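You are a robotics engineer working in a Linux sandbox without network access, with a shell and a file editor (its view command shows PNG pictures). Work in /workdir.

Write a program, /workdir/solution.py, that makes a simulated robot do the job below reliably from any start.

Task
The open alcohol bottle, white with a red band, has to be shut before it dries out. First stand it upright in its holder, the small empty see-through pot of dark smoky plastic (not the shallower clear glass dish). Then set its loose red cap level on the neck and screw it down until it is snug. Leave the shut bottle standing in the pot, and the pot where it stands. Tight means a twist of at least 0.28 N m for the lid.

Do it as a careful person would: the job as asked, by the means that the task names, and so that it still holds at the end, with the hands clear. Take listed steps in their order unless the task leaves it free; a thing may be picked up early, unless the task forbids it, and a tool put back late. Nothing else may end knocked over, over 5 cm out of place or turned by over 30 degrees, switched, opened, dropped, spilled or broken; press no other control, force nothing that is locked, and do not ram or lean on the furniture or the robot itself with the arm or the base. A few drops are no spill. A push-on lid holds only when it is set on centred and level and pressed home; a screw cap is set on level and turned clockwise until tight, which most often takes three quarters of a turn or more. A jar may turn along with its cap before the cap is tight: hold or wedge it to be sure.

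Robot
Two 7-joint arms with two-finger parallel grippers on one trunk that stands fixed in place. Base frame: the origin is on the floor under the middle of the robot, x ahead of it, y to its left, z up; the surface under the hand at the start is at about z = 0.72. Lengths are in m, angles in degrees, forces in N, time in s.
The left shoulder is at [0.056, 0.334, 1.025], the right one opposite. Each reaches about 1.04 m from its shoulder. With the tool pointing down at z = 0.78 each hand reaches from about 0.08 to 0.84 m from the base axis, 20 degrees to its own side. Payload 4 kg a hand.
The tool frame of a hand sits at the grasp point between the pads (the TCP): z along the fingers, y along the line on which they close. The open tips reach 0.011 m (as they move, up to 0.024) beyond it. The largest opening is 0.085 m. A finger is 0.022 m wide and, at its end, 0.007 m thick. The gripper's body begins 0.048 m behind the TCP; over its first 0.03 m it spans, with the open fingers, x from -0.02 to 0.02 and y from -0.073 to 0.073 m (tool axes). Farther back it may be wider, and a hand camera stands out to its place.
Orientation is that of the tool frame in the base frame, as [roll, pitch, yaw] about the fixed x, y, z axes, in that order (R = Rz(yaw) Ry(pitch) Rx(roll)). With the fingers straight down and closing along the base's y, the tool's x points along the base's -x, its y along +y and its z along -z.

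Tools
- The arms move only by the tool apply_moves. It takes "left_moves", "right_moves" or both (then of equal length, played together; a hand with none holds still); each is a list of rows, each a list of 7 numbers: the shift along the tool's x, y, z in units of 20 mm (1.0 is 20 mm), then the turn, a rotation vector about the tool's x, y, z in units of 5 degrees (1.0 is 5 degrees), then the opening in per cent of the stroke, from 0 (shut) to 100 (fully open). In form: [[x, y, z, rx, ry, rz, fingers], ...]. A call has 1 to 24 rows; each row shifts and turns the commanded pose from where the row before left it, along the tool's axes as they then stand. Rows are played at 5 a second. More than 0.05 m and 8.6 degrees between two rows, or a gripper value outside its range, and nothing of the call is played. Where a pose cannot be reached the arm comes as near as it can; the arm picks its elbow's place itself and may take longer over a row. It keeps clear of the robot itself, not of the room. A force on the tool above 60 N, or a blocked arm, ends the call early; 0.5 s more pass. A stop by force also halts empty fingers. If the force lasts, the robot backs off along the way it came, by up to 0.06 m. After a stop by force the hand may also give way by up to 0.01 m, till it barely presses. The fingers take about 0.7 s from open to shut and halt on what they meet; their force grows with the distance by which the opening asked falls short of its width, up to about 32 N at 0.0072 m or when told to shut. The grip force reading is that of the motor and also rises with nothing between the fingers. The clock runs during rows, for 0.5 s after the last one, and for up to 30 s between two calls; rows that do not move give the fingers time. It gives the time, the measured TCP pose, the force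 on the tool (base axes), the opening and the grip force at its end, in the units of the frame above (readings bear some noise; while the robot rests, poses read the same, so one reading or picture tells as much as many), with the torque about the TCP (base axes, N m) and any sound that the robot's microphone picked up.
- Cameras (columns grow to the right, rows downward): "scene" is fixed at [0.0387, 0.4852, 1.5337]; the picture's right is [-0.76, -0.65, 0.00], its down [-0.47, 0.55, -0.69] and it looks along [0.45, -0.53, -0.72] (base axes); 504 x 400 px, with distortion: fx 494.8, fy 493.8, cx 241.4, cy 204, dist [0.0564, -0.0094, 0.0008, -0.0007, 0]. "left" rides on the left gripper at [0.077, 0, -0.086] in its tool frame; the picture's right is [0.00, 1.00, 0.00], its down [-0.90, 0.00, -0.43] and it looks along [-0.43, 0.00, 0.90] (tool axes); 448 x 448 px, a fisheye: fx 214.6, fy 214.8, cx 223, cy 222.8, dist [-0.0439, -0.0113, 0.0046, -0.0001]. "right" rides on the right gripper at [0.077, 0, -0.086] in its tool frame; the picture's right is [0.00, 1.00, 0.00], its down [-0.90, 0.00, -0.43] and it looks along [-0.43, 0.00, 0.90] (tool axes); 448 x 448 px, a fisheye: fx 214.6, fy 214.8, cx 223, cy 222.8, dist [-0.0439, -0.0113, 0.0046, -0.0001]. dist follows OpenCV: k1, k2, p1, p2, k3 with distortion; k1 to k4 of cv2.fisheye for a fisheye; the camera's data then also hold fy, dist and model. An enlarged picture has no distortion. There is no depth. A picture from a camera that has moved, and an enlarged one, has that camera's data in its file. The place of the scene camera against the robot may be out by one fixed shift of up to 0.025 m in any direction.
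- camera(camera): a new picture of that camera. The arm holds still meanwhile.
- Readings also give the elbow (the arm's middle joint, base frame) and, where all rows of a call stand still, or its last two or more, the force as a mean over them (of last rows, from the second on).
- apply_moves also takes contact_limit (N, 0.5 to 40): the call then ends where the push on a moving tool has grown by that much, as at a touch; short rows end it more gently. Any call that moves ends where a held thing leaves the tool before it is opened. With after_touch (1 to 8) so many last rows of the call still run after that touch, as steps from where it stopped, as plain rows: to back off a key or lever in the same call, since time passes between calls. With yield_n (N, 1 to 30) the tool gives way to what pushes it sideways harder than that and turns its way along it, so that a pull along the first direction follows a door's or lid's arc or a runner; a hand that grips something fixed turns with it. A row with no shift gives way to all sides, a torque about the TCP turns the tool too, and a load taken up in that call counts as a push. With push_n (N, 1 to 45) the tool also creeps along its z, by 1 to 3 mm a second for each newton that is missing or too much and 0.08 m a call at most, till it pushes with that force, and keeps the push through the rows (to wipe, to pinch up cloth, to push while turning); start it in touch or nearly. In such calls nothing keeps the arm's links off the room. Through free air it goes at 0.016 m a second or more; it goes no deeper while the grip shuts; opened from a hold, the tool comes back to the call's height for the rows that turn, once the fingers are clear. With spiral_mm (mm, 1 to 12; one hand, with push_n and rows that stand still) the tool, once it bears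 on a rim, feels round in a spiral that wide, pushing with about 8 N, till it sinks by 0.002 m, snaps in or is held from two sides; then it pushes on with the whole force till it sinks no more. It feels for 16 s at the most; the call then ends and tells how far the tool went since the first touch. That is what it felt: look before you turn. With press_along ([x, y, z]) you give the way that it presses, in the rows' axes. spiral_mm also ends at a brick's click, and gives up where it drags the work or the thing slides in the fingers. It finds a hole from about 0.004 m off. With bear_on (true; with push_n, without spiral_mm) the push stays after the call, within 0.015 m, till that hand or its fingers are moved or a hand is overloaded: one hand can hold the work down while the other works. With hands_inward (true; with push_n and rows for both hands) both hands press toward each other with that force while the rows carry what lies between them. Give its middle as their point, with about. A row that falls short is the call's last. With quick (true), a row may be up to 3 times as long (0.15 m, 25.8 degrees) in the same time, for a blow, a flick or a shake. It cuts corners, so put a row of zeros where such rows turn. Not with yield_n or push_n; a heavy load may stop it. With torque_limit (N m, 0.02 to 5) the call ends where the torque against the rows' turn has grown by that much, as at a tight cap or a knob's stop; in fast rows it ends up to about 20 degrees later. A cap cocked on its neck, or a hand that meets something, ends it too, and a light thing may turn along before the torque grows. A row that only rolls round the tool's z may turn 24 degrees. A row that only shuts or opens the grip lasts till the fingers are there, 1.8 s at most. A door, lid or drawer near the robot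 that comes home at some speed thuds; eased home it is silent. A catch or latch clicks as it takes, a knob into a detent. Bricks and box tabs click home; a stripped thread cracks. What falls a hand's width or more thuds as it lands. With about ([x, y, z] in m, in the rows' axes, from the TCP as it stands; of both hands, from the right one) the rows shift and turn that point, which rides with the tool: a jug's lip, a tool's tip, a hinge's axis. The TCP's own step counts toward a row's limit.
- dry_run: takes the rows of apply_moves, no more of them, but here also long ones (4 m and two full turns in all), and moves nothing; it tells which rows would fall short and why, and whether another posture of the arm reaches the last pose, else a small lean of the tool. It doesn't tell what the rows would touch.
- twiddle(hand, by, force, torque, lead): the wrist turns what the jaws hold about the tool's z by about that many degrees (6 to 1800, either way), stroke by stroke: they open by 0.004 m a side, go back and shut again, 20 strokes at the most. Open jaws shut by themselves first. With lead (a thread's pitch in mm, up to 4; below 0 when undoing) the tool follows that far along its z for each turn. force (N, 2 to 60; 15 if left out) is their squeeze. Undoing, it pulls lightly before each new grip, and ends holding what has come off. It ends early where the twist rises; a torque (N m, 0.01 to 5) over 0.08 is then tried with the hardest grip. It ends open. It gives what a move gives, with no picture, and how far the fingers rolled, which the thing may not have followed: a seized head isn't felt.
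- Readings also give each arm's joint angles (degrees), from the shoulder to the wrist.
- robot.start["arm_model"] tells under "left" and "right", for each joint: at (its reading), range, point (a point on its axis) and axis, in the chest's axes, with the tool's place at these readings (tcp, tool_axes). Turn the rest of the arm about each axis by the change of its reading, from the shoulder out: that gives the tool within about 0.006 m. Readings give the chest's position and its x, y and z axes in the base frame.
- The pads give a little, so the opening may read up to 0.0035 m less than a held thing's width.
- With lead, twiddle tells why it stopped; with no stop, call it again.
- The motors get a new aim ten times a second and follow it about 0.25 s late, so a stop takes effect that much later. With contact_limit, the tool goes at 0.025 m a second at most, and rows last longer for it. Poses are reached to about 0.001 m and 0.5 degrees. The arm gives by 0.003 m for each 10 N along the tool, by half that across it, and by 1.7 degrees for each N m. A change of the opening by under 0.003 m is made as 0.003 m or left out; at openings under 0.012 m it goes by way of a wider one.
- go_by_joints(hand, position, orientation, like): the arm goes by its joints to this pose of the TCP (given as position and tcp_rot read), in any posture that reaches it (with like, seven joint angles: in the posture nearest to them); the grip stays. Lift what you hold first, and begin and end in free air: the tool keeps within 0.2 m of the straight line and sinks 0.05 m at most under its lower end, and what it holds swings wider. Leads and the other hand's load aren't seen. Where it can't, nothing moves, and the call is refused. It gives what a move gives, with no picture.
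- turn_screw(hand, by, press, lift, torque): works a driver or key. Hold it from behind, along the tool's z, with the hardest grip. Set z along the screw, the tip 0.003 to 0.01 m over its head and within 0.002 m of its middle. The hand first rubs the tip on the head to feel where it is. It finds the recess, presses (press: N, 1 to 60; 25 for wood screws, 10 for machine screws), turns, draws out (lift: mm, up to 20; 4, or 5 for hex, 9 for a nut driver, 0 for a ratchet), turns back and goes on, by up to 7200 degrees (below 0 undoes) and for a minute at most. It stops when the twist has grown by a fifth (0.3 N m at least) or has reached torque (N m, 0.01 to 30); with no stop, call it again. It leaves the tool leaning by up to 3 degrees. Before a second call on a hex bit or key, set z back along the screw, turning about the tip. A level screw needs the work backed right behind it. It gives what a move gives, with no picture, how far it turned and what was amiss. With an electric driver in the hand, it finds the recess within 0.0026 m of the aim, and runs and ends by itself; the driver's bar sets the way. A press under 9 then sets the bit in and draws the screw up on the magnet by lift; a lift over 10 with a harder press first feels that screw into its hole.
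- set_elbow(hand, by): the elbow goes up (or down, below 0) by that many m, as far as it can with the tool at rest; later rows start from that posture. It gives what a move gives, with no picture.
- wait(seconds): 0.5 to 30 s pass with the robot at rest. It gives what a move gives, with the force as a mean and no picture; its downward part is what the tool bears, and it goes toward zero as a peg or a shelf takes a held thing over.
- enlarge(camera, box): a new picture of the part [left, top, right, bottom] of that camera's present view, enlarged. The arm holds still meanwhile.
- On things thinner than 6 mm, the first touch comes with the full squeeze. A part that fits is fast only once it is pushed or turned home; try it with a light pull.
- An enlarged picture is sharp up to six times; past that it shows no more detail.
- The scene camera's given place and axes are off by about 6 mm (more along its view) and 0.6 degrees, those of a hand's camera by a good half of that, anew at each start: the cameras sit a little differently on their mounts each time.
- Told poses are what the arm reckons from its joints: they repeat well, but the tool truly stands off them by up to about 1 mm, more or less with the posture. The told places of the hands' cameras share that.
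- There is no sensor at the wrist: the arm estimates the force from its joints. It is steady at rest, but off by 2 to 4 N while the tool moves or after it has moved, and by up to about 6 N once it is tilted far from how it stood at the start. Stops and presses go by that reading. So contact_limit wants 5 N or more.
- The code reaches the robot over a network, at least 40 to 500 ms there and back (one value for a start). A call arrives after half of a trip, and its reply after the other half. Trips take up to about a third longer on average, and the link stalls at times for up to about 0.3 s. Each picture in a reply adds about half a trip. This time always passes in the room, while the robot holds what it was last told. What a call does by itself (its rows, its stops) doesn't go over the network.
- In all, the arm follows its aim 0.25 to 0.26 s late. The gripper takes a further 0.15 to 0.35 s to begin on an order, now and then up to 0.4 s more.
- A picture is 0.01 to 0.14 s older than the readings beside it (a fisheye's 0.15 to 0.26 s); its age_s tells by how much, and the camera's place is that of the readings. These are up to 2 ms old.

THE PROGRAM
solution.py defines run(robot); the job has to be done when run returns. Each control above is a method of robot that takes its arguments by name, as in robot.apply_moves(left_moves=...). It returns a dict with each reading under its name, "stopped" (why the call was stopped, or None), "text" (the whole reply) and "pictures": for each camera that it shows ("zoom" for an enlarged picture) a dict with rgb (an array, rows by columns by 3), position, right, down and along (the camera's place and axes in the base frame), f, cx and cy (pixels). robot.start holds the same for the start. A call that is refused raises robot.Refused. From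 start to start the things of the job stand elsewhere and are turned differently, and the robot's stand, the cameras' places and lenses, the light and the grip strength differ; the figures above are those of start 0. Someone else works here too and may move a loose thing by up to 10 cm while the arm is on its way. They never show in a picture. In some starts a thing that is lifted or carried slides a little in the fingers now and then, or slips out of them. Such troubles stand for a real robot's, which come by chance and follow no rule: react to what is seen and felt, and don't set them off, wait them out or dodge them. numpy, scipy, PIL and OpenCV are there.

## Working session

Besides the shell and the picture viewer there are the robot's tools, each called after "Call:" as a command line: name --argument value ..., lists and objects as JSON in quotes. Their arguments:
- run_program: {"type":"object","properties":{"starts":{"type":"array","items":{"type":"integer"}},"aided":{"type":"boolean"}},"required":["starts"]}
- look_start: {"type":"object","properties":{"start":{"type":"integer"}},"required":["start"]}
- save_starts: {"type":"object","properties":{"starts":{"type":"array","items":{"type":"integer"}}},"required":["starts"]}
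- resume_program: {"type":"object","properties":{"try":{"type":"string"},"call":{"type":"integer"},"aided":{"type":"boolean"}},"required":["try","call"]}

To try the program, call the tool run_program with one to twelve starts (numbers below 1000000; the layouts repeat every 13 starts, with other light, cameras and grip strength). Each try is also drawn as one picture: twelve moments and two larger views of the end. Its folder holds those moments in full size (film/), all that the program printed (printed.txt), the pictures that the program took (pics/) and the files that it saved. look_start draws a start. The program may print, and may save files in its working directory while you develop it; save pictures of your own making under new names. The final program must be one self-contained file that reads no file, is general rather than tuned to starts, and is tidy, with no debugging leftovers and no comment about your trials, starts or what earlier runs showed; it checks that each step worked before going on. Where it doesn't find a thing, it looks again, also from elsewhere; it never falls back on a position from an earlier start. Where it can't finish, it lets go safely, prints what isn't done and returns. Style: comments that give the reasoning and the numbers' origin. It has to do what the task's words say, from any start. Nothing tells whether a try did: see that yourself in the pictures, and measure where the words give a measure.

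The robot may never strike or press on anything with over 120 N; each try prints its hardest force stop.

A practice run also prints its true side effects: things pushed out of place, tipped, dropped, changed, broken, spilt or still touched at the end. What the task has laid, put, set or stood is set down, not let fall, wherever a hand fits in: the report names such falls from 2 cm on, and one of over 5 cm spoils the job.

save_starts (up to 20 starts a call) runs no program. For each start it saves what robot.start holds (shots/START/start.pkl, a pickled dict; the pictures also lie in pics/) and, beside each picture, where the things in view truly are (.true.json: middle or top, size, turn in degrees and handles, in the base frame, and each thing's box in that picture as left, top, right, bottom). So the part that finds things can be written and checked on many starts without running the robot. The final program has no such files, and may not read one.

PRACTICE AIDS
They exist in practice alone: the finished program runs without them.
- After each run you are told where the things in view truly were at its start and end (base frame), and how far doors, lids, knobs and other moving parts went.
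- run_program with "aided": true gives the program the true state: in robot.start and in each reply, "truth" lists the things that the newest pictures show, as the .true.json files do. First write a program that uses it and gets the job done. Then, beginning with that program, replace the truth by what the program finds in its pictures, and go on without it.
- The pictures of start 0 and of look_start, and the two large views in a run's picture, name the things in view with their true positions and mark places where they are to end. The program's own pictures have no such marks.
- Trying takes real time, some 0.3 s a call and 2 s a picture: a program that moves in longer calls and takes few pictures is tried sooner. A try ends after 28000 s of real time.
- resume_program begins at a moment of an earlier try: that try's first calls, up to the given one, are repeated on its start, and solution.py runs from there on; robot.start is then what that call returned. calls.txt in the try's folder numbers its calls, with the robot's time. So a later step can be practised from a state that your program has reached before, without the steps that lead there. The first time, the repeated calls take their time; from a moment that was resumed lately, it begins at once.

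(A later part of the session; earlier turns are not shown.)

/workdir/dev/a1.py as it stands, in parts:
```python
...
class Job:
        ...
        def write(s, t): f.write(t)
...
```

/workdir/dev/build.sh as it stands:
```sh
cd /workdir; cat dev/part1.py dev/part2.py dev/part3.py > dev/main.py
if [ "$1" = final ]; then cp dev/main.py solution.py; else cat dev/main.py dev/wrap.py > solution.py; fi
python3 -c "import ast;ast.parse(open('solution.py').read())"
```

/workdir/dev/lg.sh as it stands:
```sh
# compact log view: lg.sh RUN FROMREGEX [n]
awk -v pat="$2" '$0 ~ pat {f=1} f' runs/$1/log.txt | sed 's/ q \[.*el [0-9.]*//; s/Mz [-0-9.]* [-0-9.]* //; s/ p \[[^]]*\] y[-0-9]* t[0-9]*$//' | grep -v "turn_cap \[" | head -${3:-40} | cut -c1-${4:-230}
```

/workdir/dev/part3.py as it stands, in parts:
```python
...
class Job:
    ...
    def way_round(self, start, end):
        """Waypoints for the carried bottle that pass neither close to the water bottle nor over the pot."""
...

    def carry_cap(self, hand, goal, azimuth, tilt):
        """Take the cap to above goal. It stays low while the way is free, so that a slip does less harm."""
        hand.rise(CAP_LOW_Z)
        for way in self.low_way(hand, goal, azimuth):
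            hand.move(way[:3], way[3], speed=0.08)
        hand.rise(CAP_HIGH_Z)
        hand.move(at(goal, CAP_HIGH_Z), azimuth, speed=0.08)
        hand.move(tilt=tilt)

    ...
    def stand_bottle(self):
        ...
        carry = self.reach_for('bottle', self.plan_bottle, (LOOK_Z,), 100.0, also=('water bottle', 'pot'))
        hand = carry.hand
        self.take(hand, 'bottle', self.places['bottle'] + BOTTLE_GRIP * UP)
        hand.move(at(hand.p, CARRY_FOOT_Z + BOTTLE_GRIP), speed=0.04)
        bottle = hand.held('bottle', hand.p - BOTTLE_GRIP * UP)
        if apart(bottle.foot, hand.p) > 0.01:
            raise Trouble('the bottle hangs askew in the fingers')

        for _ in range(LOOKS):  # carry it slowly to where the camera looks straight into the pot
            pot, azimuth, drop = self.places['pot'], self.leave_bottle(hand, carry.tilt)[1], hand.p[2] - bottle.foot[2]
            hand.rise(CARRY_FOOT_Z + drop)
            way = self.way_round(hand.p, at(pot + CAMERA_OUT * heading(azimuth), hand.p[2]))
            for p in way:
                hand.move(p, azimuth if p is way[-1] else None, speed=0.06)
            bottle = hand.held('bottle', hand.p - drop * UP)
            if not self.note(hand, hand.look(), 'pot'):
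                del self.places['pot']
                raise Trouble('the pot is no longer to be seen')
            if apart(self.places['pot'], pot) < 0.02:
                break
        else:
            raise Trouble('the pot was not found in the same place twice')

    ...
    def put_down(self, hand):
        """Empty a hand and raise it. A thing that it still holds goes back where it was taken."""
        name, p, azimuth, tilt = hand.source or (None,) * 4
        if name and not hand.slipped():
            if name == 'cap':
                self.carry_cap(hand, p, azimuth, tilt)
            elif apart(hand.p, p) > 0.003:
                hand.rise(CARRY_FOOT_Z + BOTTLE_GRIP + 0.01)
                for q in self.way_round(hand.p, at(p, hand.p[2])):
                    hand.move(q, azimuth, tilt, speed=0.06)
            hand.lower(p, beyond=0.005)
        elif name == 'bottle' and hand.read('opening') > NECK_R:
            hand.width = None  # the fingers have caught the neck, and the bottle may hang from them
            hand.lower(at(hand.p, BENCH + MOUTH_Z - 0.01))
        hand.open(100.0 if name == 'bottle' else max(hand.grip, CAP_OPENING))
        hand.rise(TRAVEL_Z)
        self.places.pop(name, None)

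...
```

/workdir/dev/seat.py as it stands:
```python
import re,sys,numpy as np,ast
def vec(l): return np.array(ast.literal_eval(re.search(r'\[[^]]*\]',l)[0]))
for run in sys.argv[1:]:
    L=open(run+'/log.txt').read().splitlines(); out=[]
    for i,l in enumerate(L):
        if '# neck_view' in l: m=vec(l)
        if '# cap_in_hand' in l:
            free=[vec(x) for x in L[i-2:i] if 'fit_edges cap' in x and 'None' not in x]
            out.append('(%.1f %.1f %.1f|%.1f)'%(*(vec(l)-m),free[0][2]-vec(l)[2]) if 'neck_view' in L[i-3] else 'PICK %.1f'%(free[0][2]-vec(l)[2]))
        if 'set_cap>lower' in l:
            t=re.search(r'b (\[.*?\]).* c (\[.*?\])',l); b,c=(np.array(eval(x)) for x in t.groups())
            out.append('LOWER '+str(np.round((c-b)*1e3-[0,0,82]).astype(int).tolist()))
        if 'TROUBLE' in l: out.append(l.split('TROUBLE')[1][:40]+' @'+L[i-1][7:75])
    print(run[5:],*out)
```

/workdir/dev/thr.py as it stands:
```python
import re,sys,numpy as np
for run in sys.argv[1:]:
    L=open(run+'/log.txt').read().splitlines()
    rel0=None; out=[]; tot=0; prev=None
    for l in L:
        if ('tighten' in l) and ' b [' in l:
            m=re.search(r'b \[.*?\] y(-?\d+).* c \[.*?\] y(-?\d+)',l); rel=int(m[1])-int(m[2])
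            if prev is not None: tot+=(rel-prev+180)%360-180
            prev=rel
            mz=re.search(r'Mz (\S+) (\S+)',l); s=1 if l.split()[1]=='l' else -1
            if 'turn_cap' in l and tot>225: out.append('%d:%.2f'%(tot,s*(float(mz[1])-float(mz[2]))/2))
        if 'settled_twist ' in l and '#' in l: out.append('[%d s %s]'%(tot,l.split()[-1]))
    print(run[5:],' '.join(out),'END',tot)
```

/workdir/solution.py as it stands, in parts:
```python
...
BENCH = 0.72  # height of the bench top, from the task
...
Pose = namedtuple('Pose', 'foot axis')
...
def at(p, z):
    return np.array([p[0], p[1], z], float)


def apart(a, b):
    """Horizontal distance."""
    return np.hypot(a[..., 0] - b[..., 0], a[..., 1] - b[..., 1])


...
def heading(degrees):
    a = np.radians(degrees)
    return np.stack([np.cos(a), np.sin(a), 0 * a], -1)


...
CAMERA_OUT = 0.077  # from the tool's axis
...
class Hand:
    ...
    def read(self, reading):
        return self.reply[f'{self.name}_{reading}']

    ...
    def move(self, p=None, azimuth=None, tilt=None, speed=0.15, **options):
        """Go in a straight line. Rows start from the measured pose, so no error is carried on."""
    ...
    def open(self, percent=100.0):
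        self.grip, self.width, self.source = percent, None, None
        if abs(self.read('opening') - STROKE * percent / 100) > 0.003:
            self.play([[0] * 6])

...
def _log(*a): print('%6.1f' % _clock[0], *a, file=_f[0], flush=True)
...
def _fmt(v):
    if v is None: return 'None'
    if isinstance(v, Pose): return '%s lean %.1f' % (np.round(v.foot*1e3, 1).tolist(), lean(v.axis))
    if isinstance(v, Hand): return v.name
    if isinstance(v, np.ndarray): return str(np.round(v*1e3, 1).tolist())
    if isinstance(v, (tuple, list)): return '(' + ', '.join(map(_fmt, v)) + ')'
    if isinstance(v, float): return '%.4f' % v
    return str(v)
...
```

View /tmp/ways.png

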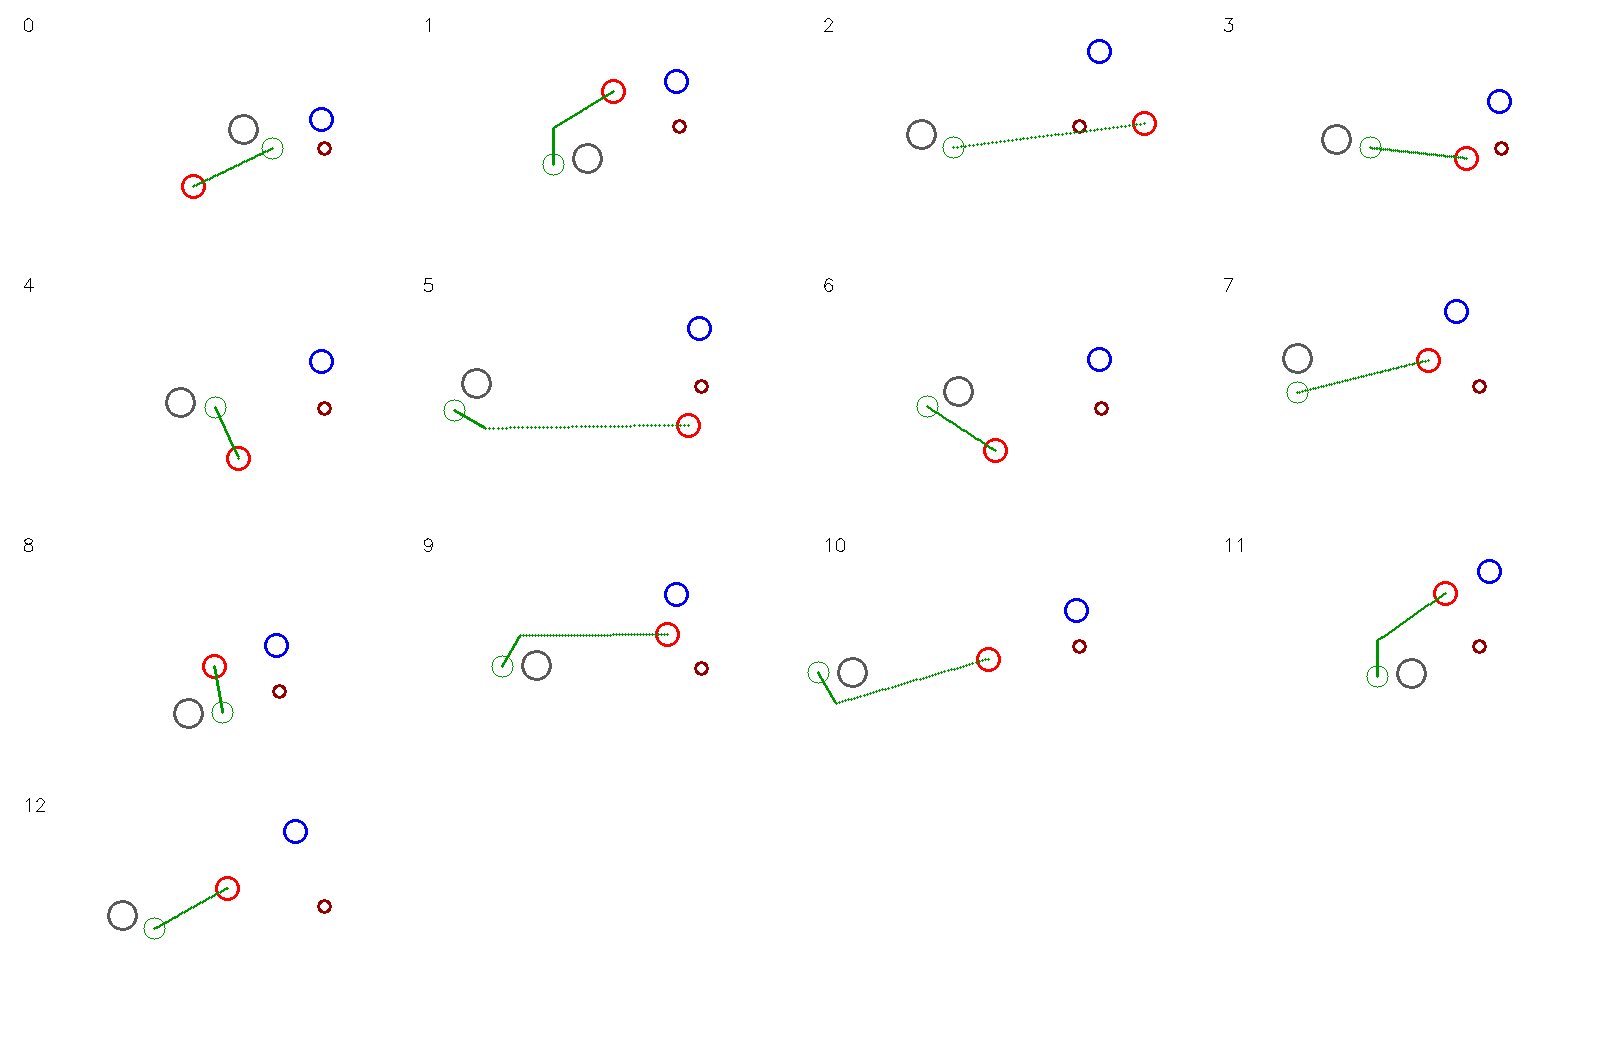

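```bash
cd /workdir; python3 - <<'E'
s=open('dev/part3.py').read()
old="""    def carry_cap(self, hand, goal, azimuth, tilt):
"""
new='''    def carry_bottle(self, hand, goal, azimuth):
        """Take the open bottle slowly and level to above goal, turning the hand evenly on the way."""
        end = at(goal, hand.p[2])
        for p in self.way_round(hand.p, end):
            left = apart(p, end) / max(apart(hand.p, p) + apart(p, end), 1e-6)
            hand.move(p, azimuth + left * (hand.azimuth - azimuth), speed=0.06)

'''+old
assert old in s; s=s.replace(old,new)
old="""            way = self.way_round(hand.p, at(pot + CAMERA_OUT * heading(azimuth), hand.p[2]))
            for p in way:
                hand.move(p, azimuth if p is way[-1] else None, speed=0.06)
"""
new="""            self.carry_bottle(hand, pot + CAMERA_OUT * heading(azimuth), azimuth)
"""
assert old in s; s=s.replace(old,new)
old="""                for q in self.way_round(hand.p, at(p, hand.p[2])):
                    hand.move(q, azimuth, tilt, speed=0.06)
"""
new="""                self.carry_bottle(hand, p, azimuth)
"""
assert old in s; s=s.replace(old,new)
s=s.replace("# carry it slowly to where the camera looks straight into the pot","# carry it to where the camera looks straight into the pot")
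open('dev/part3.py','w').write(s)
E
cat > dev/fake.py <<'E'
# dev only: falsify remembered places, as if things had been moved after they were seen
_rng = np.random.default_rng(); _seen = set()
def _shift(job, name, key):
    if key in _seen or name not in job.places: return
    _seen.add(key)
    for _ in range(100):
        q = job.places[name] + _rng.uniform(.05, .1) * heading(_rng.uniform(0, 360))
        if 0.31 < q[0] < 0.56 and all(apart(q, p) > .08 for n, p in job.places.items() if n != name): break
    _log('   !!! FAKE', name, _fmt(job.places[name]), '->', _fmt(q)); job.places[name] = q
_cal = Job.calibrate
def _cal2(s, hand):
    _cal(s, hand)
    if not s.potted: _shift(s, 'bottle', 1)
    elif not s.capped: _shift(s, 'cap', 2)
    else: _shift(s, 'bottle', 5) if _rng.random() < .5 else None
Job.calibrate = _cal2
_tk = Job.take
def _tk2(s, hand, name, p):
    _tk(s, hand, name, p)
    if name == 'bottle': _shift(s, 'pot', 3)
    elif _rng.random() < .5: _shift(s, 'bottle', 4)
Job.take = _tk2
E
sh dev/build.sh; cat dev/fake.py >> solution.py
```

```text
(no output)
```

Call:
run_program --starts '[42,44,48,49,50]' --aided true

```text
start 42: the program ran to its end; ended at 252 s after 200 calls; force stops 0; side effects: none; picture: runs/026_start42/film.png
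truly, at the start (base frame, m): alcohol bottle middle [0.398, -0.043, 0.794], turned 168.0 degrees; dark jar top [0.439, 0.247, 0.724], turned -30.0 degrees; lid middle [0.524, -0.115, 0.863], turned -90.0 degrees; distilled water bottle middle [0.524, -0.115, 0.794], turned -90.0 degrees; red parts tray middle [0.539, -0.245, 0.729], turned 90.0 degrees; lid middle [0.42, -0.12, 0.728], turned 90.0 degrees; disc thermostat middle [0.514, -0.355, 0.729], turned 90.0 degrees; blue spare relay middle [0.567, -0.355, 0.732], turned 90.0 degrees; glass dish middle [0.582, 0.035, 0.737], turned 90.0 degrees; grey AA cell middle [0.506, -0.418, 0.731], turned 90.0 degrees; blue AA cell middle [0.534, -0.418, 0.731], turned 90.0 degrees; smoky plastic pot middle [0.439, 0.247, 0.745], turned -30.0 degrees; nine volt battery middle [0.571, -0.418, 0.733], turned 90.0 degrees; grey parts tray middle [0.539, -0.42, 0.729], turned 90.0 degrees; black plastic bracket middle [0.793, -0.134, 0.733], turned 94.0 degrees; board scrubbing brush middle [0.552, 0.205, 0.728], turned 90.0 degrees
truly, at the end (base frame, m): alcohol bottle middle [0.437, 0.249, 0.798], turned -159.0 degrees; lid middle [0.437, 0.249, 0.867], turned 170.0 degrees; smoky plastic pot middle [0.438, 0.248, 0.745], turned -29.0 degrees; board scrubbing brush middle [0.552, 0.205, 0.728], turned 90.0 degrees; scorched short fuse middle [0.608, 0.208, 0.728], turned 97.0 degrees; yellow power board middle [0.636, 0.272, 0.753], turned 97.0 degrees; glass dish middle [0.582, 0.035, 0.737], turned 90.0 degrees; lid middle [0.524, -0.115, 0.863], turned -90.0 degrees; cement resistor middle [0.531, -0.482, 0.728], turned 90.0 degrees; distilled water bottle middle [0.524, -0.115, 0.794], turned -90.0 degrees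; grey AA cell middle [0.506, -0.418, 0.731], turned 90.0 degrees; brown ceramic fuse middle [0.558, -0.49, 0.727], turned 90.0 degrees; blue AA cell middle [0.534, -0.418, 0.731], turned 90.0 degrees; white ceramic fuse middle [0.578, -0.49, 0.727], turned 90.0 degrees; grey parts tray middle [0.539, -0.42, 0.729], turned 90.0 degrees; flux paste box middle [0.744, 0.201, 0.735], turned 138.0 degrees
truly, parts that move: wire clip jaw turns from 0 (shut) to 26 (open) degrees: -0 at the start, -0 to -0 on the way, -0 at the end; temperature dial turns from -120 (shut) to 120 (open) degrees: -120 at the start, -120 to -120 on the way, -120 at the end
The cap is tight, at a twist of about 0.48 N m.
Done: the shut bottle stands in its pot.

start 44: the program ran to its end; ended at 389 s after 228 calls; force stops 0; side effects: none; picture: runs/026_start44/film.png
truly, at the start (base frame, m): alcohol bottle middle [0.383, -0.092, 0.794], turned -144.0 degrees; dark jar top [0.476, 0.381, 0.724], turned 80.0 degrees; lid middle [0.598, -0.115, 0.863], turned -90.0 degrees; distilled water bottle middle [0.598, -0.115, 0.794], turned -90.0 degrees; lid middle [0.47, -0.12, 0.728], turned 90.0 degrees; red parts tray middle [0.613, -0.245, 0.729], turned 90.0 degrees; disc thermostat middle [0.588, -0.355, 0.729], turned 90.0 degrees; new short pink fuse middle [0.613, -0.355, 0.727], turned 90.0 degrees; blue spare relay middle [0.641, -0.355, 0.732], turned 90.0 degrees; grey AA cell middle [0.58, -0.418, 0.731], turned 90.0 degrees; blue AA cell middle [0.608, -0.418, 0.731], turned 90.0 degrees; grey parts tray middle [0.613, -0.42, 0.729], turned 90.0 degrees; nine volt battery middle [0.645, -0.418, 0.733], turned 90.0 degrees; cement resistor middle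 [0.605, -0.482, 0.728], turned 90.0 degrees; glass dish middle [0.632, 0.035, 0.737], turned 90.0 degrees; board scrubbing brush middle [0.602, 0.205, 0.728], turned 90.0 degrees
truly, at the end (base frame, m): alcohol bottle middle [0.476, 0.382, 0.798], turned -85.0 degrees; lid middle [0.476, 0.382, 0.867], turned 174.0 degrees; smoky plastic pot middle [0.476, 0.381, 0.745], turned 80.0 degrees; board scrubbing brush middle [0.602, 0.205, 0.728], turned 90.0 degrees; yellow power board middle [0.686, 0.272, 0.753], turned 97.0 degrees; scorched short fuse middle [0.658, 0.208, 0.728], turned 97.0 degrees; blue tape roll middle [0.763, 0.336, 0.735], turned 90.0 degrees; pink knob middle [0.57, 0.6, 0.728], turned 90.0 degrees; rectifier diode middle [0.577, -0.482, 0.726], turned 90.0 degrees; glass dish middle [0.632, 0.035, 0.737], turned 90.0 degrees; cement resistor middle [0.605, -0.482, 0.728], turned 90.0 degrees; flux paste box middle [0.794, 0.201, 0.735], turned 138.0 degrees; grey AA cell middle [0.58, -0.418, 0.731], turned 90.0 degrees; pink knob middle [0.57, 0.64, 0.728], turned 90.0 degrees; open tin of tip tinner middle [0.675, 0.59, 0.726], turned 90.0 degrees; dusting brush middle [0.859, 0.285, 0.793], turned -107.0 degrees
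truly, parts that move: wire clip jaw turns from 0 (shut) to 26 (open) degrees: -0 at the start, -0 to -0 on the way, -0 at the end; temperature dial turns from -120 (shut) to 120 (open) degrees: -120 at the start, -120 to -120 on the way, -120 at the end; soldering station switch turns from -11 (shut) to 11 (open) degrees: -11 at the start, -11 to -11 on the way, -11 at the end
The cap is tight, at a twist of about 0.63 N m.
Done: the shut bottle stands in its pot.

start 48: the program ran to its end; ended at 253 s after 203 calls; force stops 0; side effects: none; picture: runs/026_start48/film.png
truly, at the start (base frame, m): alcohol bottle middle [0.495, -0.045, 0.794], turned 155.0 degrees; dark jar top [0.426, 0.246, 0.724], turned -68.0 degrees; lid middle [0.585, -0.065, 0.863], turned -90.0 degrees; distilled water bottle middle [0.585, -0.065, 0.794], turned -90.0 degrees; red parts tray middle [0.6, -0.195, 0.729], turned 90.0 degrees; lid middle [0.42, -0.12, 0.728], turned 90.0 degrees; disc thermostat middle [0.575, -0.305, 0.729], turned 90.0 degrees; blue spare relay middle [0.628, -0.305, 0.732], turned 90.0 degrees; grey AA cell middle [0.567, -0.368, 0.731], turned 90.0 degrees; blue AA cell middle [0.595, -0.368, 0.731], turned 90.0 degrees; grey parts tray middle [0.6, -0.37, 0.729], turned 90.0 degrees; smoky plastic pot middle [0.426, 0.246, 0.745], turned -68.0 degrees; nine volt battery middle [0.632, -0.368, 0.733], turned 90.0 degrees; glass dish middle [0.582, 0.035, 0.737], turned 90.0 degrees; cement resistor middle [0.592, -0.432, 0.728], turned 90.0 degrees; board scrubbing brush middle [0.552, 0.205, 0.728], turned 90.0 degrees
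truly, at the end (base frame, m): alcohol bottle middle [0.426, 0.247, 0.798], turned 39.0 degrees; lid middle [0.426, 0.247, 0.867], turned 173.0 degrees; smoky plastic pot middle [0.426, 0.246, 0.745], turned -69.0 degrees; board scrubbing brush middle [0.552, 0.205, 0.728], turned 90.0 degrees; lid middle [0.585, -0.065, 0.863], turned -90.0 degrees; scorched short fuse middle [0.608, 0.208, 0.728], turned 97.0 degrees; glass dish middle [0.582, 0.035, 0.737], turned 90.0 degrees; yellow power board middle [0.636, 0.272, 0.753], turned 97.0 degrees; distilled water bottle middle [0.585, -0.065, 0.794], turned -90.0 degrees; rectifier diode middle [0.564, -0.432, 0.726], turned 90.0 degrees; wire clip jaw middle [0.722, 0.085, 0.726], turned to -0.0 degrees (shut 0.0, open 26.0); flux paste box middle [0.744, 0.201, 0.735], turned 138.0 degrees; cement resistor middle [0.592, -0.432, 0.728], turned 90.0 degrees; green wire clip middle [0.722, 0.085, 0.723], turned 60.0 degrees; blue tape roll middle [0.713, 0.336, 0.735], turned 90.0 degrees; grey AA cell middle [0.567, -0.368, 0.731], turned 90.0 degrees
truly, parts that move: wire clip jaw turns from 0 (shut) to 26 (open) degrees: -0 at the start, -0 to -0 on the way, -0 at the end; temperature dial turns from -120 (shut) to 120 (open) degrees: -120 at the start, -120 to -120 on the way, -120 at the end; sixth board button slides from 0 (shut) to 1 (open) mm: -0 at the start, -0 to -0 on the way, -0 at the end
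The cap is tight, at a twist of about 0.70 N m.
Done: the shut bottle stands in its pot.

start 49: the program ran to its end; ended at 270 s after 216 calls; force stops 0; side effects: none; picture: runs/026_start49/film.png
truly, at the start (base frame, m): alcohol bottle middle [0.441, 0.131, 0.794], turned -131.0 degrees; dark jar top [0.412, 0.433, 0.724], turned -28.0 degrees; lid middle [0.549, -0.065, 0.863], turned -90.0 degrees; smoky plastic pot middle [0.412, 0.433, 0.745], turned -28.0 degrees; yellow power board middle [0.686, 0.322, 0.753], turned 96.0 degrees; board scrubbing brush middle [0.602, 0.255, 0.728], turned 90.0 degrees; scorched short fuse middle [0.658, 0.258, 0.728], turned 96.0 degrees; blue tape roll middle [0.764, 0.386, 0.735], turned 90.0 degrees; distilled water bottle middle [0.549, -0.065, 0.794], turned -90.0 degrees; pink knob middle [0.57, 0.65, 0.728], turned 90.0 degrees; lid middle [0.47, -0.07, 0.728], turned 90.0 degrees; open tin of tip tinner middle [0.675, 0.64, 0.726], turned 90.0 degrees; dusting brush middle [0.859, 0.335, 0.793], turned -107.0 degrees; pink knob middle [0.57, 0.69, 0.728], turned 90.0 degrees; cellulose tip sponge middle [0.76, 0.595, 0.731]; steel sponge dish middle [0.76, 0.595, 0.728], turned 90.0 degrees
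truly, at the end (base frame, m): alcohol bottle middle [0.413, 0.434, 0.798], turned -91.0 degrees; lid middle [0.413, 0.434, 0.867], turned -125.0 degrees; smoky plastic pot middle [0.412, 0.433, 0.745], turned -28.0 degrees; board scrubbing brush middle [0.602, 0.255, 0.728], turned 90.0 degrees; yellow power board middle [0.686, 0.322, 0.753], turned 96.0 degrees; scorched short fuse middle [0.658, 0.258, 0.728], turned 96.0 degrees; rectifier diode middle [0.528, -0.432, 0.726], turned 90.0 degrees; cement resistor middle [0.556, -0.432, 0.728], turned 90.0 degrees; pink knob middle [0.57, 0.65, 0.728], turned 90.0 degrees; brown ceramic fuse middle [0.583, -0.44, 0.727], turned 90.0 degrees; grey AA cell middle [0.531, -0.368, 0.731], turned 90.0 degrees; blue tape roll middle [0.764, 0.386, 0.735], turned 90.0 degrees; white ceramic fuse middle [0.603, -0.44, 0.727], turned 90.0 degrees; blue AA cell middle [0.559, -0.368, 0.731], turned 90.0 degrees; glass dish middle [0.632, 0.085, 0.737], turned 90.0 degrees; grey parts tray middle [0.564, -0.37, 0.729], turned 90.0 degrees
truly, parts that move: wire clip jaw turns from 0 (shut) to 26 (open) degrees: -0 at the start, -0 to -0 on the way, -0 at the end; temperature dial turns from -120 (shut) to 120 (open) degrees: -120 at the start, -120 to -120 on the way, -120 at the end
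The cap is tight, at a twist of about 0.48 N m.
Done: the shut bottle stands in its pot.

start 50: the program ran to its end; ended at 251 s after 186 calls; force stops 0; side effects: none; picture: runs/026_start50/film.png
truly, at the start (base frame, m): alcohol bottle middle [0.587, 0.005, 0.794], turned -170.0 degrees; dark jar top [0.408, 0.079, 0.724], turned 167.0 degrees; lid middle [0.635, -0.094, 0.863], turned -90.0 degrees; distilled water bottle middle [0.635, -0.094, 0.794], turned -90.0 degrees; red parts tray middle [0.65, -0.224, 0.729], turned 90.0 degrees; disc thermostat middle [0.625, -0.334, 0.729], turned 90.0 degrees; new short pink fuse middle [0.65, -0.334, 0.727], turned 90.0 degrees; blue spare relay middle [0.677, -0.334, 0.732], turned 90.0 degrees; grey AA cell middle [0.617, -0.397, 0.731], turned 90.0 degrees; lid middle [0.47, -0.07, 0.728], turned 90.0 degrees; blue AA cell middle [0.645, -0.397, 0.731], turned 90.0 degrees; grey parts tray middle [0.65, -0.399, 0.729], turned 90.0 degrees; nine volt battery middle [0.682, -0.397, 0.733], turned 90.0 degrees; cement resistor middle [0.642, -0.461, 0.728], turned 90.0 degrees; brown ceramic fuse middle [0.669, -0.469, 0.727], turned 90.0 degrees; smoky plastic pot middle [0.408, 0.079, 0.745], turned 167.0 degrees
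truly, at the end (base frame, m): alcohol bottle middle [0.406, 0.077, 0.798], turned -159.0 degrees; lid middle [0.406, 0.077, 0.867], turned 177.0 degrees; smoky plastic pot middle [0.408, 0.079, 0.745], turned 167.0 degrees; lid middle [0.635, -0.094, 0.863], turned -90.0 degrees; distilled water bottle middle [0.635, -0.094, 0.794], turned -90.0 degrees; glass dish middle [0.632, 0.085, 0.737], turned 90.0 degrees; board scrubbing brush middle [0.602, 0.255, 0.728], turned 90.0 degrees; rectifier diode middle [0.614, -0.461, 0.726], turned 90.0 degrees; cement resistor middle [0.642, -0.461, 0.728], turned 90.0 degrees; grey AA cell middle [0.617, -0.397, 0.731], turned 90.0 degrees
truly, parts that move: wire clip jaw turns from 0 (shut) to 26 (open) degrees: -0 at the start, -0 to -0 on the way, -0 at the end
The cap is tight, at a twist of about 0.58 N m.
Done: the shut bottle stands in its pot.
```

```bash
cd /workdir; grep -h "FAKE" runs/026_*/log.txt | cut -c1-110; python3 dev/seat.py runs/026_*; python3 dev/thr.py runs/026_* | sed 's/.* END/END/' | tr '\n' ' '; echo; sh dev/lg.sh 026_start44 "FAKE pot" 120 200 | grep -v "candidates\|calibrate>\|fit_edges cap\|neck_view\|cap_in_hand" | sed 's/ F \[[^]]*\]//' | head -70
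```

```text
  18.5    !!! FAKE bottle [396.5, -42.1, 720.0] -> [367.0, -93.5, 720.0]
  52.5    !!! FAKE pot [437.0, 247.5, 720.0] -> [363.3, 306.3, 720.0]
  99.1    !!! FAKE cap [421.0, -118.4, 720.0] -> [342.6, -163.9, 720.0]
  26.2    !!! FAKE bottle [385.1, -90.7, 720.0] -> [383.0, -39.4, 720.0]
  77.9    !!! FAKE pot [476.7, 377.1, 720.0] -> [423.9, 453.8, 720.0]
 150.5    !!! FAKE cap [471.5, -119.8, 720.0] -> [471.8, -171.1, 720.0]
 194.0    !!! FAKE bottle [477.2, 382.8, 720.0] -> [409.6, 386.7, 720.0]
 246.1    !!! FAKE bottle [477.0, 382.9, 720.0] -> [480.8, 316.2, 720.0]
  19.1    !!! FAKE bottle [493.8, -46.1, 720.0] -> [506.2, -145.4, 720.0]
  61.8    !!! FAKE pot [425.2, 245.0, 720.0] -> [368.4, 253.4, 720.0]
 106.0    !!! FAKE cap [417.0, -119.7, 720.0] -> [470.1, -102.8, 720.0]
 145.7    !!! FAKE bottle [424.7, 244.5, 720.0] -> [356.3, 234.5, 720.0]
  30.9    !!! FAKE bottle [441.9, 130.3, 720.0] -> [452.4, 228.9, 720.0]
  52.1    !!! FAKE pot [413.5, 430.3, 720.0] -> [344.7, 395.9, 720.0]
  96.7    !!! FAKE cap [472.1, -67.5, 720.0] -> [405.7, -42.2, 720.0]
 162.8    !!! FAKE bottle [413.3, 432.4, 720.0] -> [447.6, 390.9, 720.0]
  20.9    !!! FAKE bottle [586.7, 3.9, 720.0] -> [508.7, 10.3, 720.0]
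  50.0    !!! FAKE pot [409.0, 77.8, 720.0] -> [355.2, 4.6, 720.0]
  73.8    !!! FAKE cap [469.0, -71.8, 720.0] -> [404.5, -113.8, 720.0]
026_start42 PICK -0.6 (-2.2 -0.2 25.6|-1.5) (-0.3 0.3 5.0|-1.4) LOWER [0, 0, -10]
026_start44 PICK -0.9 (-65.6 3.5 26.5|-0.4) (-0.2 -0.7 4.5|-0.5) (0.6 0.0 5.6|-0.9) LOWER [0, 0, -1] LOWER [1, 0, 0] (0.9 -0.6 4.6|-1.2) (0.6 -0.4 5.0|-1.5) LOWER [0, 0, -10]
026_start48 PICK -1.1 (0.2 -1.4 26.1|-1.1) (0.2 -0.7 4.7|-1.2) LOWER [0, -1, -10]
026_start49 PICK -1.3 (2.0 0.1 24.3|-1.1) (0.0 -0.5 5.6|-1.3) LOWER [1, 0, -10]
026_start50 PICK -1.4 (0.7 0.7 26.5|-1.7) (0.7 0.7 5.3|-1.3) LOWER [0, 0, -10]
END 265 END 269 END 270 END 271 END 270 
  77.9    !!! FAKE pot [476.7, 377.1, 720.0] -> [423.9, 453.8, 720.0]
  80.7 l stand_bottle>move [0.3848, -0.0894, 0.8894] yaw -97.4 op 0.0492 27.1   b [0.384, -0.092, 0.859] y-143 t0 c [0.47, -0.12, 0.728] y90 t0
  80.7    # fit_edges bottle p030 [387.0, -89.9, 783.4] lean 0.6
  87.9 l stand_bottle>carry_bottle>move [0.3683, 0.195, 0.8903] yaw -93.4 op 0.0492 27.7   b [0.368, 0.193, 0.86] y-139 t0 c [0.47, -0.12, 0.728] y90 t0
  93.7 l stand_bottle>carry_bottle>move [0.3525, 0.4789, 0.8907] yaw -88.6 op 0.0492 27.7   b [0.353, 0.477, 0.86] y-134 t0 c [0.47, -0.12, 0.728] y90 t0
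  94.9 l stand_bottle>carry_bottle>move [0.3527, 0.4903, 0.8915] yaw -88.6 op 0.0492 27.7   b [0.353, 0.489, 0.861] y-134 t0 c [0.47, -0.12, 0.728] y90 t0
  97.3 l stand_bottle>carry_bottle>move [0.4196, 0.5306, 0.8887] yaw -86.8 op 0.0492 27.7   b [0.42, 0.529, 0.858] y-132 t0 c [0.47, -0.12, 0.728] y90 t0
  97.3    # fit_edges bottle p032 [421.0, 530.9, 783.8] lean 0.6
  97.3    # fit_pot  p034 [477.8, 383.0, 720.0] lean 0.0
 103.5 l stand_bottle>carry_bottle>move [0.4176, 0.4311, 0.8888] yaw -38.5 op 0.0492 27.7   b [0.419, 0.43, 0.858] y-84 t0 c [0.47, -0.12, 0.728] y90 t0
 103.5    # fit_edges bottle p036 [420.1, 431.8, 783.8] lean 0.9
 103.5    # fit_pot  p038 [477.0, 383.0, 720.0] lean 0.0
 109.6 l stand_bottle>align>move [0.4745, 0.3822, 0.8917] yaw -38.7 op 0.0492 27.4   b [0.476, 0.38, 0.861] y-84 t0 c [0.47, -0.12, 0.728] y90 t0
 109.6    # fit_edges bottle p040 [477.5, 382.4, 786.0] lean 0.9
 115.0 l stand_bottle>lower>move [0.4741, 0.383, 0.8284] yaw -38.6 op 0.0492 27.5 STOP stopped in row 14 (left hand): the force on the tool changed by as much as   b [0.476, 0.381,
 116.6 l stand_bottle>open [0.4742, 0.383, 0.8284] yaw -38.6 op 0.0852 0.1   b [0.475, 0.381, 0.798] y-84 t0 c [0.47, -0.12, 0.728] y90 t0
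 118.6 l stand_bottle>rise>move [0.4741, 0.3833, 0.92] yaw -38.6 op 0.0852 0.1   b [0.475, 0.381, 0.798] y-84 t0 c [0.47, -0.12, 0.728] y90 t0
 120.2 l stand_bottle>bottle_in_pot>move [0.5268, 0.3433, 0.9297] yaw -38.6 op 0.0852 0.1   b [0.475, 0.381, 0.798] y-84 t0 c [0.47, -0.12, 0.728] y90 t0
 120.2    # fit_edges bottle p042 [477.2, 382.8, 723.4] lean 0.1
 120.2    # behind_smoke  p042 True
 120.2    # fit_loose_cap  p044 None
 120.2    # fit_loose_cap  p045 None
 120.2    # fit_loose_cap  p046 None
 120.2    # fit_loose_cap  p048 None
 120.2    # fit_loose_cap  p049 None
 120.2    # fit_loose_cap  p050 None
 129.8 l etch_cap>reach_for>survey>views>travel>rise>move [0.5259, 0.3442, 0.9902] yaw -38.6 op 0.0852 0.0   b [0.475, 0.381, 0.798] y-84 t0 c [0.47, -0.12, 0.728] y90 t0
 134.7 l set_cap>fetch_cap>reach_for>survey>views>travel [0.3997, 0.2506, 1.0399] yaw -143.8 op 0.0852 0.0   b [0.475, 0.381, 0.798] y-84 t0 c [0.47, -0.12, 0.728] y90 t0
 134.7    # fit_loose_cap  p052 None
 134.7    # fit_loose_cap  p053 None
 134.7    # fit_loose_cap  p054 None
 141.1 l cap>fetch_cap>reach_for>survey>views>park>travel [0.3599, 0.5803, 1.0501] yaw -50.9 op 0.0852 0.1   b [0.475, 0.381, 0.798] y-84 t0 c [0.47, -0.12, 0.728] y90 t0
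 145.0 r set_cap>fetch_cap>reach_for>survey>views>travel [0.4003, -0.2, 1.0402] yaw 151.8 op 0.0852 0.1   b [0.475, 0.381, 0.798] y-84 t0 c [0.47, -0.12, 0.728] y90 t0
 145.0    # fit_loose_cap  p056 [471.5, -119.8, 721.0] lean 0.0
 145.0    # plan_cap  p056 (0.0319, left, 0, 132.1341, 126.5322, None, None)
 150.5 r set_cap>fetch_cap>reach_for>park>travel [0.3602, -0.5804, 1.0499] yaw 50.5 op 0.0852 0.1   b [0.475, 0.381, 0.798] y-84 t0 c [0.47, -0.12, 0.728] y90 t0
 150.5    # calibrate [-1.3, 1.9, -2.5] p056 None
 150.5    !!! FAKE cap [471.5, -119.8, 720.0] -> [471.8, -171.1, 720.0]
 150.5    # plan_cap  p056 (0.0221, left, 15, 249.1322, 246.5322, None, None)
 152.4 l set_cap>fetch_cap>reach_for>open [0.3599, 0.58, 1.0503] yaw -50.9 op 0.0512 0.0   b [0.475, 0.381, 0.798] y-84 t0 c [0.47, -0.12, 0.728] y90 t0
 163.2 l set_cap>fetch_cap>reach_for>travel [0.4715, -0.1714, 0.9899] yaw 68.9 op 0.0512 0.1   b [0.475, 0.381, 0.798] y-84 t0 c [0.47, -0.12, 0.728] y90 t0
 165.0 l set_cap>fetch_cap>reach_for>travel>move [0.4717, -0.1709, 0.9197] yaw 68.9 op 0.0512 0.0   b [0.475, 0.381, 0.798] y-84 t0 c [0.47, -0.12, 0.728] y90 t0
 166.2 l set_cap>fetch_cap>reach_for>move [0.4717, -0.1707, 0.9199] yaw 68.9 op 0.0512 0.0   b [0.475, 0.381, 0.798] y-84 t0 c [0.47, -0.12, 0.728] y90 t0
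 166.2    # fit_loose_cap  p058 [471.1, -119.5, 717.5] lean 0.0
 166.2    # fit_edges water bottle p059 [599.2, -114.0, 720.3] lean 0.0
 166.2    # plan_cap  p059 (0.0319, left, 0, 132.1320, 126.5322, None, None)
 166.2    # calibrate [-1.3, 1.9, -2.5] p059 None
 166.2    # plan_cap  p059 (0.0319, left, 0, 132.1320, 126.5322, None, None)
 170.7 l set_cap>fetch_cap>reach_for>travel>rise>move [0.4723, -0.1704, 0.9902] yaw 68.9 op 0.0512 0.0   b [0.475, 0.381, 0.798] y-84 t0 c [0.47, -0.12, 0.728] y90 t0
 177.5 l set_cap>fetch_cap>reach_for>travel [0.4712, -0.1195, 0.9898] yaw -47.6 op 0.0512 0.1   b [0.475, 0.381, 0.798] y-84 t0 c [0.47, -0.12, 0.728] y90 t0
 179.3 l set_cap>fetch_cap>reach_for>travel>move [0.4705, -0.1188, 0.9204] yaw -48.1 op 0.0512 0.1   b [0.475, 0.381, 0.798] y-84 t0 c [0.47, -0.12, 0.728] y90 t0
 180.5 l set_cap>fetch_cap>reach_for>move [0.4715, -0.1197, 0.9203] yaw -48.1 op 0.0512 0.0   b [0.475, 0.381, 0.798] y-84 t0 c [0.47, -0.12, 0.728] y90 t0
 180.5    # fit_loose_cap  p061 [473.0, -117.2, 717.6] lean 0.0
 180.5    # fit_edges water bottle p062 None
 180.5    # fit_edges water bottle p063 None
 180.5    # fit_edges water bottle p064 None
 186.5 l set_cap>fetch_cap>reach_for>move [0.4728, -0.1169, 0.8091] yaw -48.1 op 0.0512 0.1   b [0.475, 0.381, 0.798] y-84 t0 c [0.47, -0.12, 0.728] y90 t0
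 186.5    # fit_loose_cap  p066 [472.2, -118.0, 718.7] lean 0.0
 191.7 l set_cap>fetch_cap>take>lower>move [0.4717, -0.1185, 0.7459] yaw -48.1 op 0.0512 0.1   b [0.475, 0.381, 0.798] y-84 t0 c [0.47, -0.12, 0.728] y90 t0
 194.0 l set_cap>fetch_cap>take>shut_on [0.4718, -0.1185, 0.7461] yaw -48.1 op 0.0296 27.9   b [0.475, 0.381, 0.798] y-84 t0 c [0.471, -0.119, 0.728] y90 t0
 194.0    !!! FAKE bottle [477.2, 382.8, 720.0] -> [409.6, 386.7, 720.0]
 196.8 l set_cap>carry_cap>rise>move [0.4713, -0.1175, 0.7857] yaw -48.1 op 0.0296 27.8   b [0.475, 0.381, 0.798] y-84 t0 c [0.471, -0.118, 0.768] y90 t0
 196.8    # low_way  p068 ([471.3, -117.5, 785.7, 132132.0], [422.1, 284.1, 785.9, 127671.2])
 202.7 l set_cap>carry_cap>move [0.4243, 0.2521, 0.7855] yaw -51.7 op 0.0296 28.1   b [0.475, 0.381, 0.798] y-84 t0 c [0.424, 0.251, 0.768] y86 t0
 204.1 l set_cap>carry_cap>move [0.4198, 0.2829, 0.785] yaw -51.7 op 0.0296 28.0   b [0.475, 0.381, 0.798] y-84 t0 c [0.42, 0.282, 0.767] y86 t0
 206.7 l set_cap>carry_cap>rise>move [0.4206, 0.2839, 0.9256] yaw -52.2 op 0.0296 27.6   b [0.475, 0.381, 0.798] y-84 t0 c [0.421, 0.283, 0.908] y86 t0
 209.1 l set_cap>carry_cap>move [0.4096, 0.3861, 0.9246] yaw -53.3 op 0.0296 28.2   b [0.475, 0.381, 0.798] y-84 t0 c [0.41, 0.386, 0.907] y85 t0
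 209.1    # fit_edges bottle p070 [477.0, 382.9, 723.8] lean 0.1
 212.1    # fit_edges bottle p072 [476.9, 382.9, 724.0] lean 0.1
 217.7 l set_cap>move [0.4756, 0.3816, 0.9023] yaw -53.3 op 0.0296 27.3   b [0.475, 0.381, 0.798] y-84 t0 c [0.476, 0.381, 0.885] y85 t0
```

```bash
cd /workdir; sh dev/build.sh; cat >> solution.py <<'E'
_ji = Job.__init__; _flip = [True]
def _ji2(s, robot):
    _ji(s, robot); s.potted = True
    s.vacated = {'bottle': np.array([.383, -.092, BENCH]), 'cap': np.array([.47, -.12, BENCH])}
Job.__init__ = _ji2
_flc = fit_loose_cap
def fit_loose_cap(pic, place):
    c = _flc(pic, place)
    return Pose(c.foot, -c.axis) if c and _flip[0] else c
_tk = Job.take
def _tk2(s, *a): _flip[0] = False; _tk(s, *a)
Job.take = _tk2
E
```

```text
(no output)
```

Call:
resume_program --try "015_start5" --call 102 --aided true

```text
start 5: the program ran to its end; ended at 496 s after 219 calls; force stops 0; side effects: none; picture: runs/027_start5/film.png
truly, at the start (base frame, m): alcohol bottle middle [0.383, -0.092, 0.794], turned -144.0 degrees; dark jar top [0.476, 0.381, 0.724], turned 80.0 degrees; lid middle [0.598, -0.115, 0.863], turned -90.0 degrees; board scrubbing brush middle [0.602, 0.205, 0.728], turned 90.0 degrees; glass dish middle [0.632, 0.035, 0.737], turned 90.0 degrees; yellow power board middle [0.686, 0.272, 0.753], turned 96.0 degrees; smoky plastic pot middle [0.476, 0.381, 0.745], turned 80.0 degrees; distilled water bottle middle [0.598, -0.115, 0.794], turned -90.0 degrees; lid middle [0.47, -0.12, 0.728], turned 90.0 degrees; wire clip jaw middle [0.772, 0.085, 0.726], turned to -0.0 degrees (shut 0.0, open 26.0); flux paste box middle [0.794, 0.201, 0.735], turned 138.0 degrees; blue tape roll middle [0.764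, 0.336, 0.735], turned 90.0 degrees; red parts tray middle [0.613, -0.245, 0.729], turned 90.0 degrees; disc thermostat middle [0.588, -0.355, 0.729], turned 90.0 degrees; dusting brush middle [0.859, 0.285, 0.793], turned -107.0 degrees; blue spare relay middle [0.64, -0.355, 0.732], turned 90.0 degrees
truly, at the end (base frame, m): alcohol bottle middle [0.474, 0.38, 0.798], turned -99.0 degrees; lid middle [0.474, 0.38, 0.867], turned 167.0 degrees; smoky plastic pot middle [0.476, 0.381, 0.745], turned 79.0 degrees; pink knob middle [0.57, 0.6, 0.728], turned 90.0 degrees; pink knob middle [0.57, 0.64, 0.728], turned 90.0 degrees; yellow power board middle [0.686, 0.272, 0.753], turned 96.0 degrees; open tin of tip tinner middle [0.675, 0.59, 0.726], turned 90.0 degrees; board scrubbing brush middle [0.602, 0.205, 0.728], turned 90.0 degrees; rectifier diode middle [0.577, -0.482, 0.726], turned 90.0 degrees; soldering iron middle [0.722, 0.655, 0.765], turned -180.0 degrees; scorched short fuse middle [0.658, 0.208, 0.728], turned 96.0 degrees; cement resistor middle [0.605, -0.482, 0.728], turned 90.0 degrees; blue tape roll middle [0.764, 0.336, 0.735], turned 90.0 degrees; grey AA cell middle [0.58, -0.418, 0.731], turned 90.0 degrees; cellulose tip sponge middle [0.76, 0.545, 0.731]; steel sponge dish middle [0.76, 0.545, 0.728], turned 90.0 degrees
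truly, parts that move: wire clip jaw turns from 0 (shut) to 26 (open) degrees: -0 at the start, -0 to -0 on the way, -0 at the end; temperature dial turns from -120 (shut) to 120 (open) degrees: -120 at the start, -120 to -120 on the way, -120 at the end
Setback: what the left hand held has slipped out of its grip.
Setback: what the left hand held has slipped out of its grip.
The cap is tight, at a twist of about 0.60 N m.
Done: the shut bottle stands in its pot.
```

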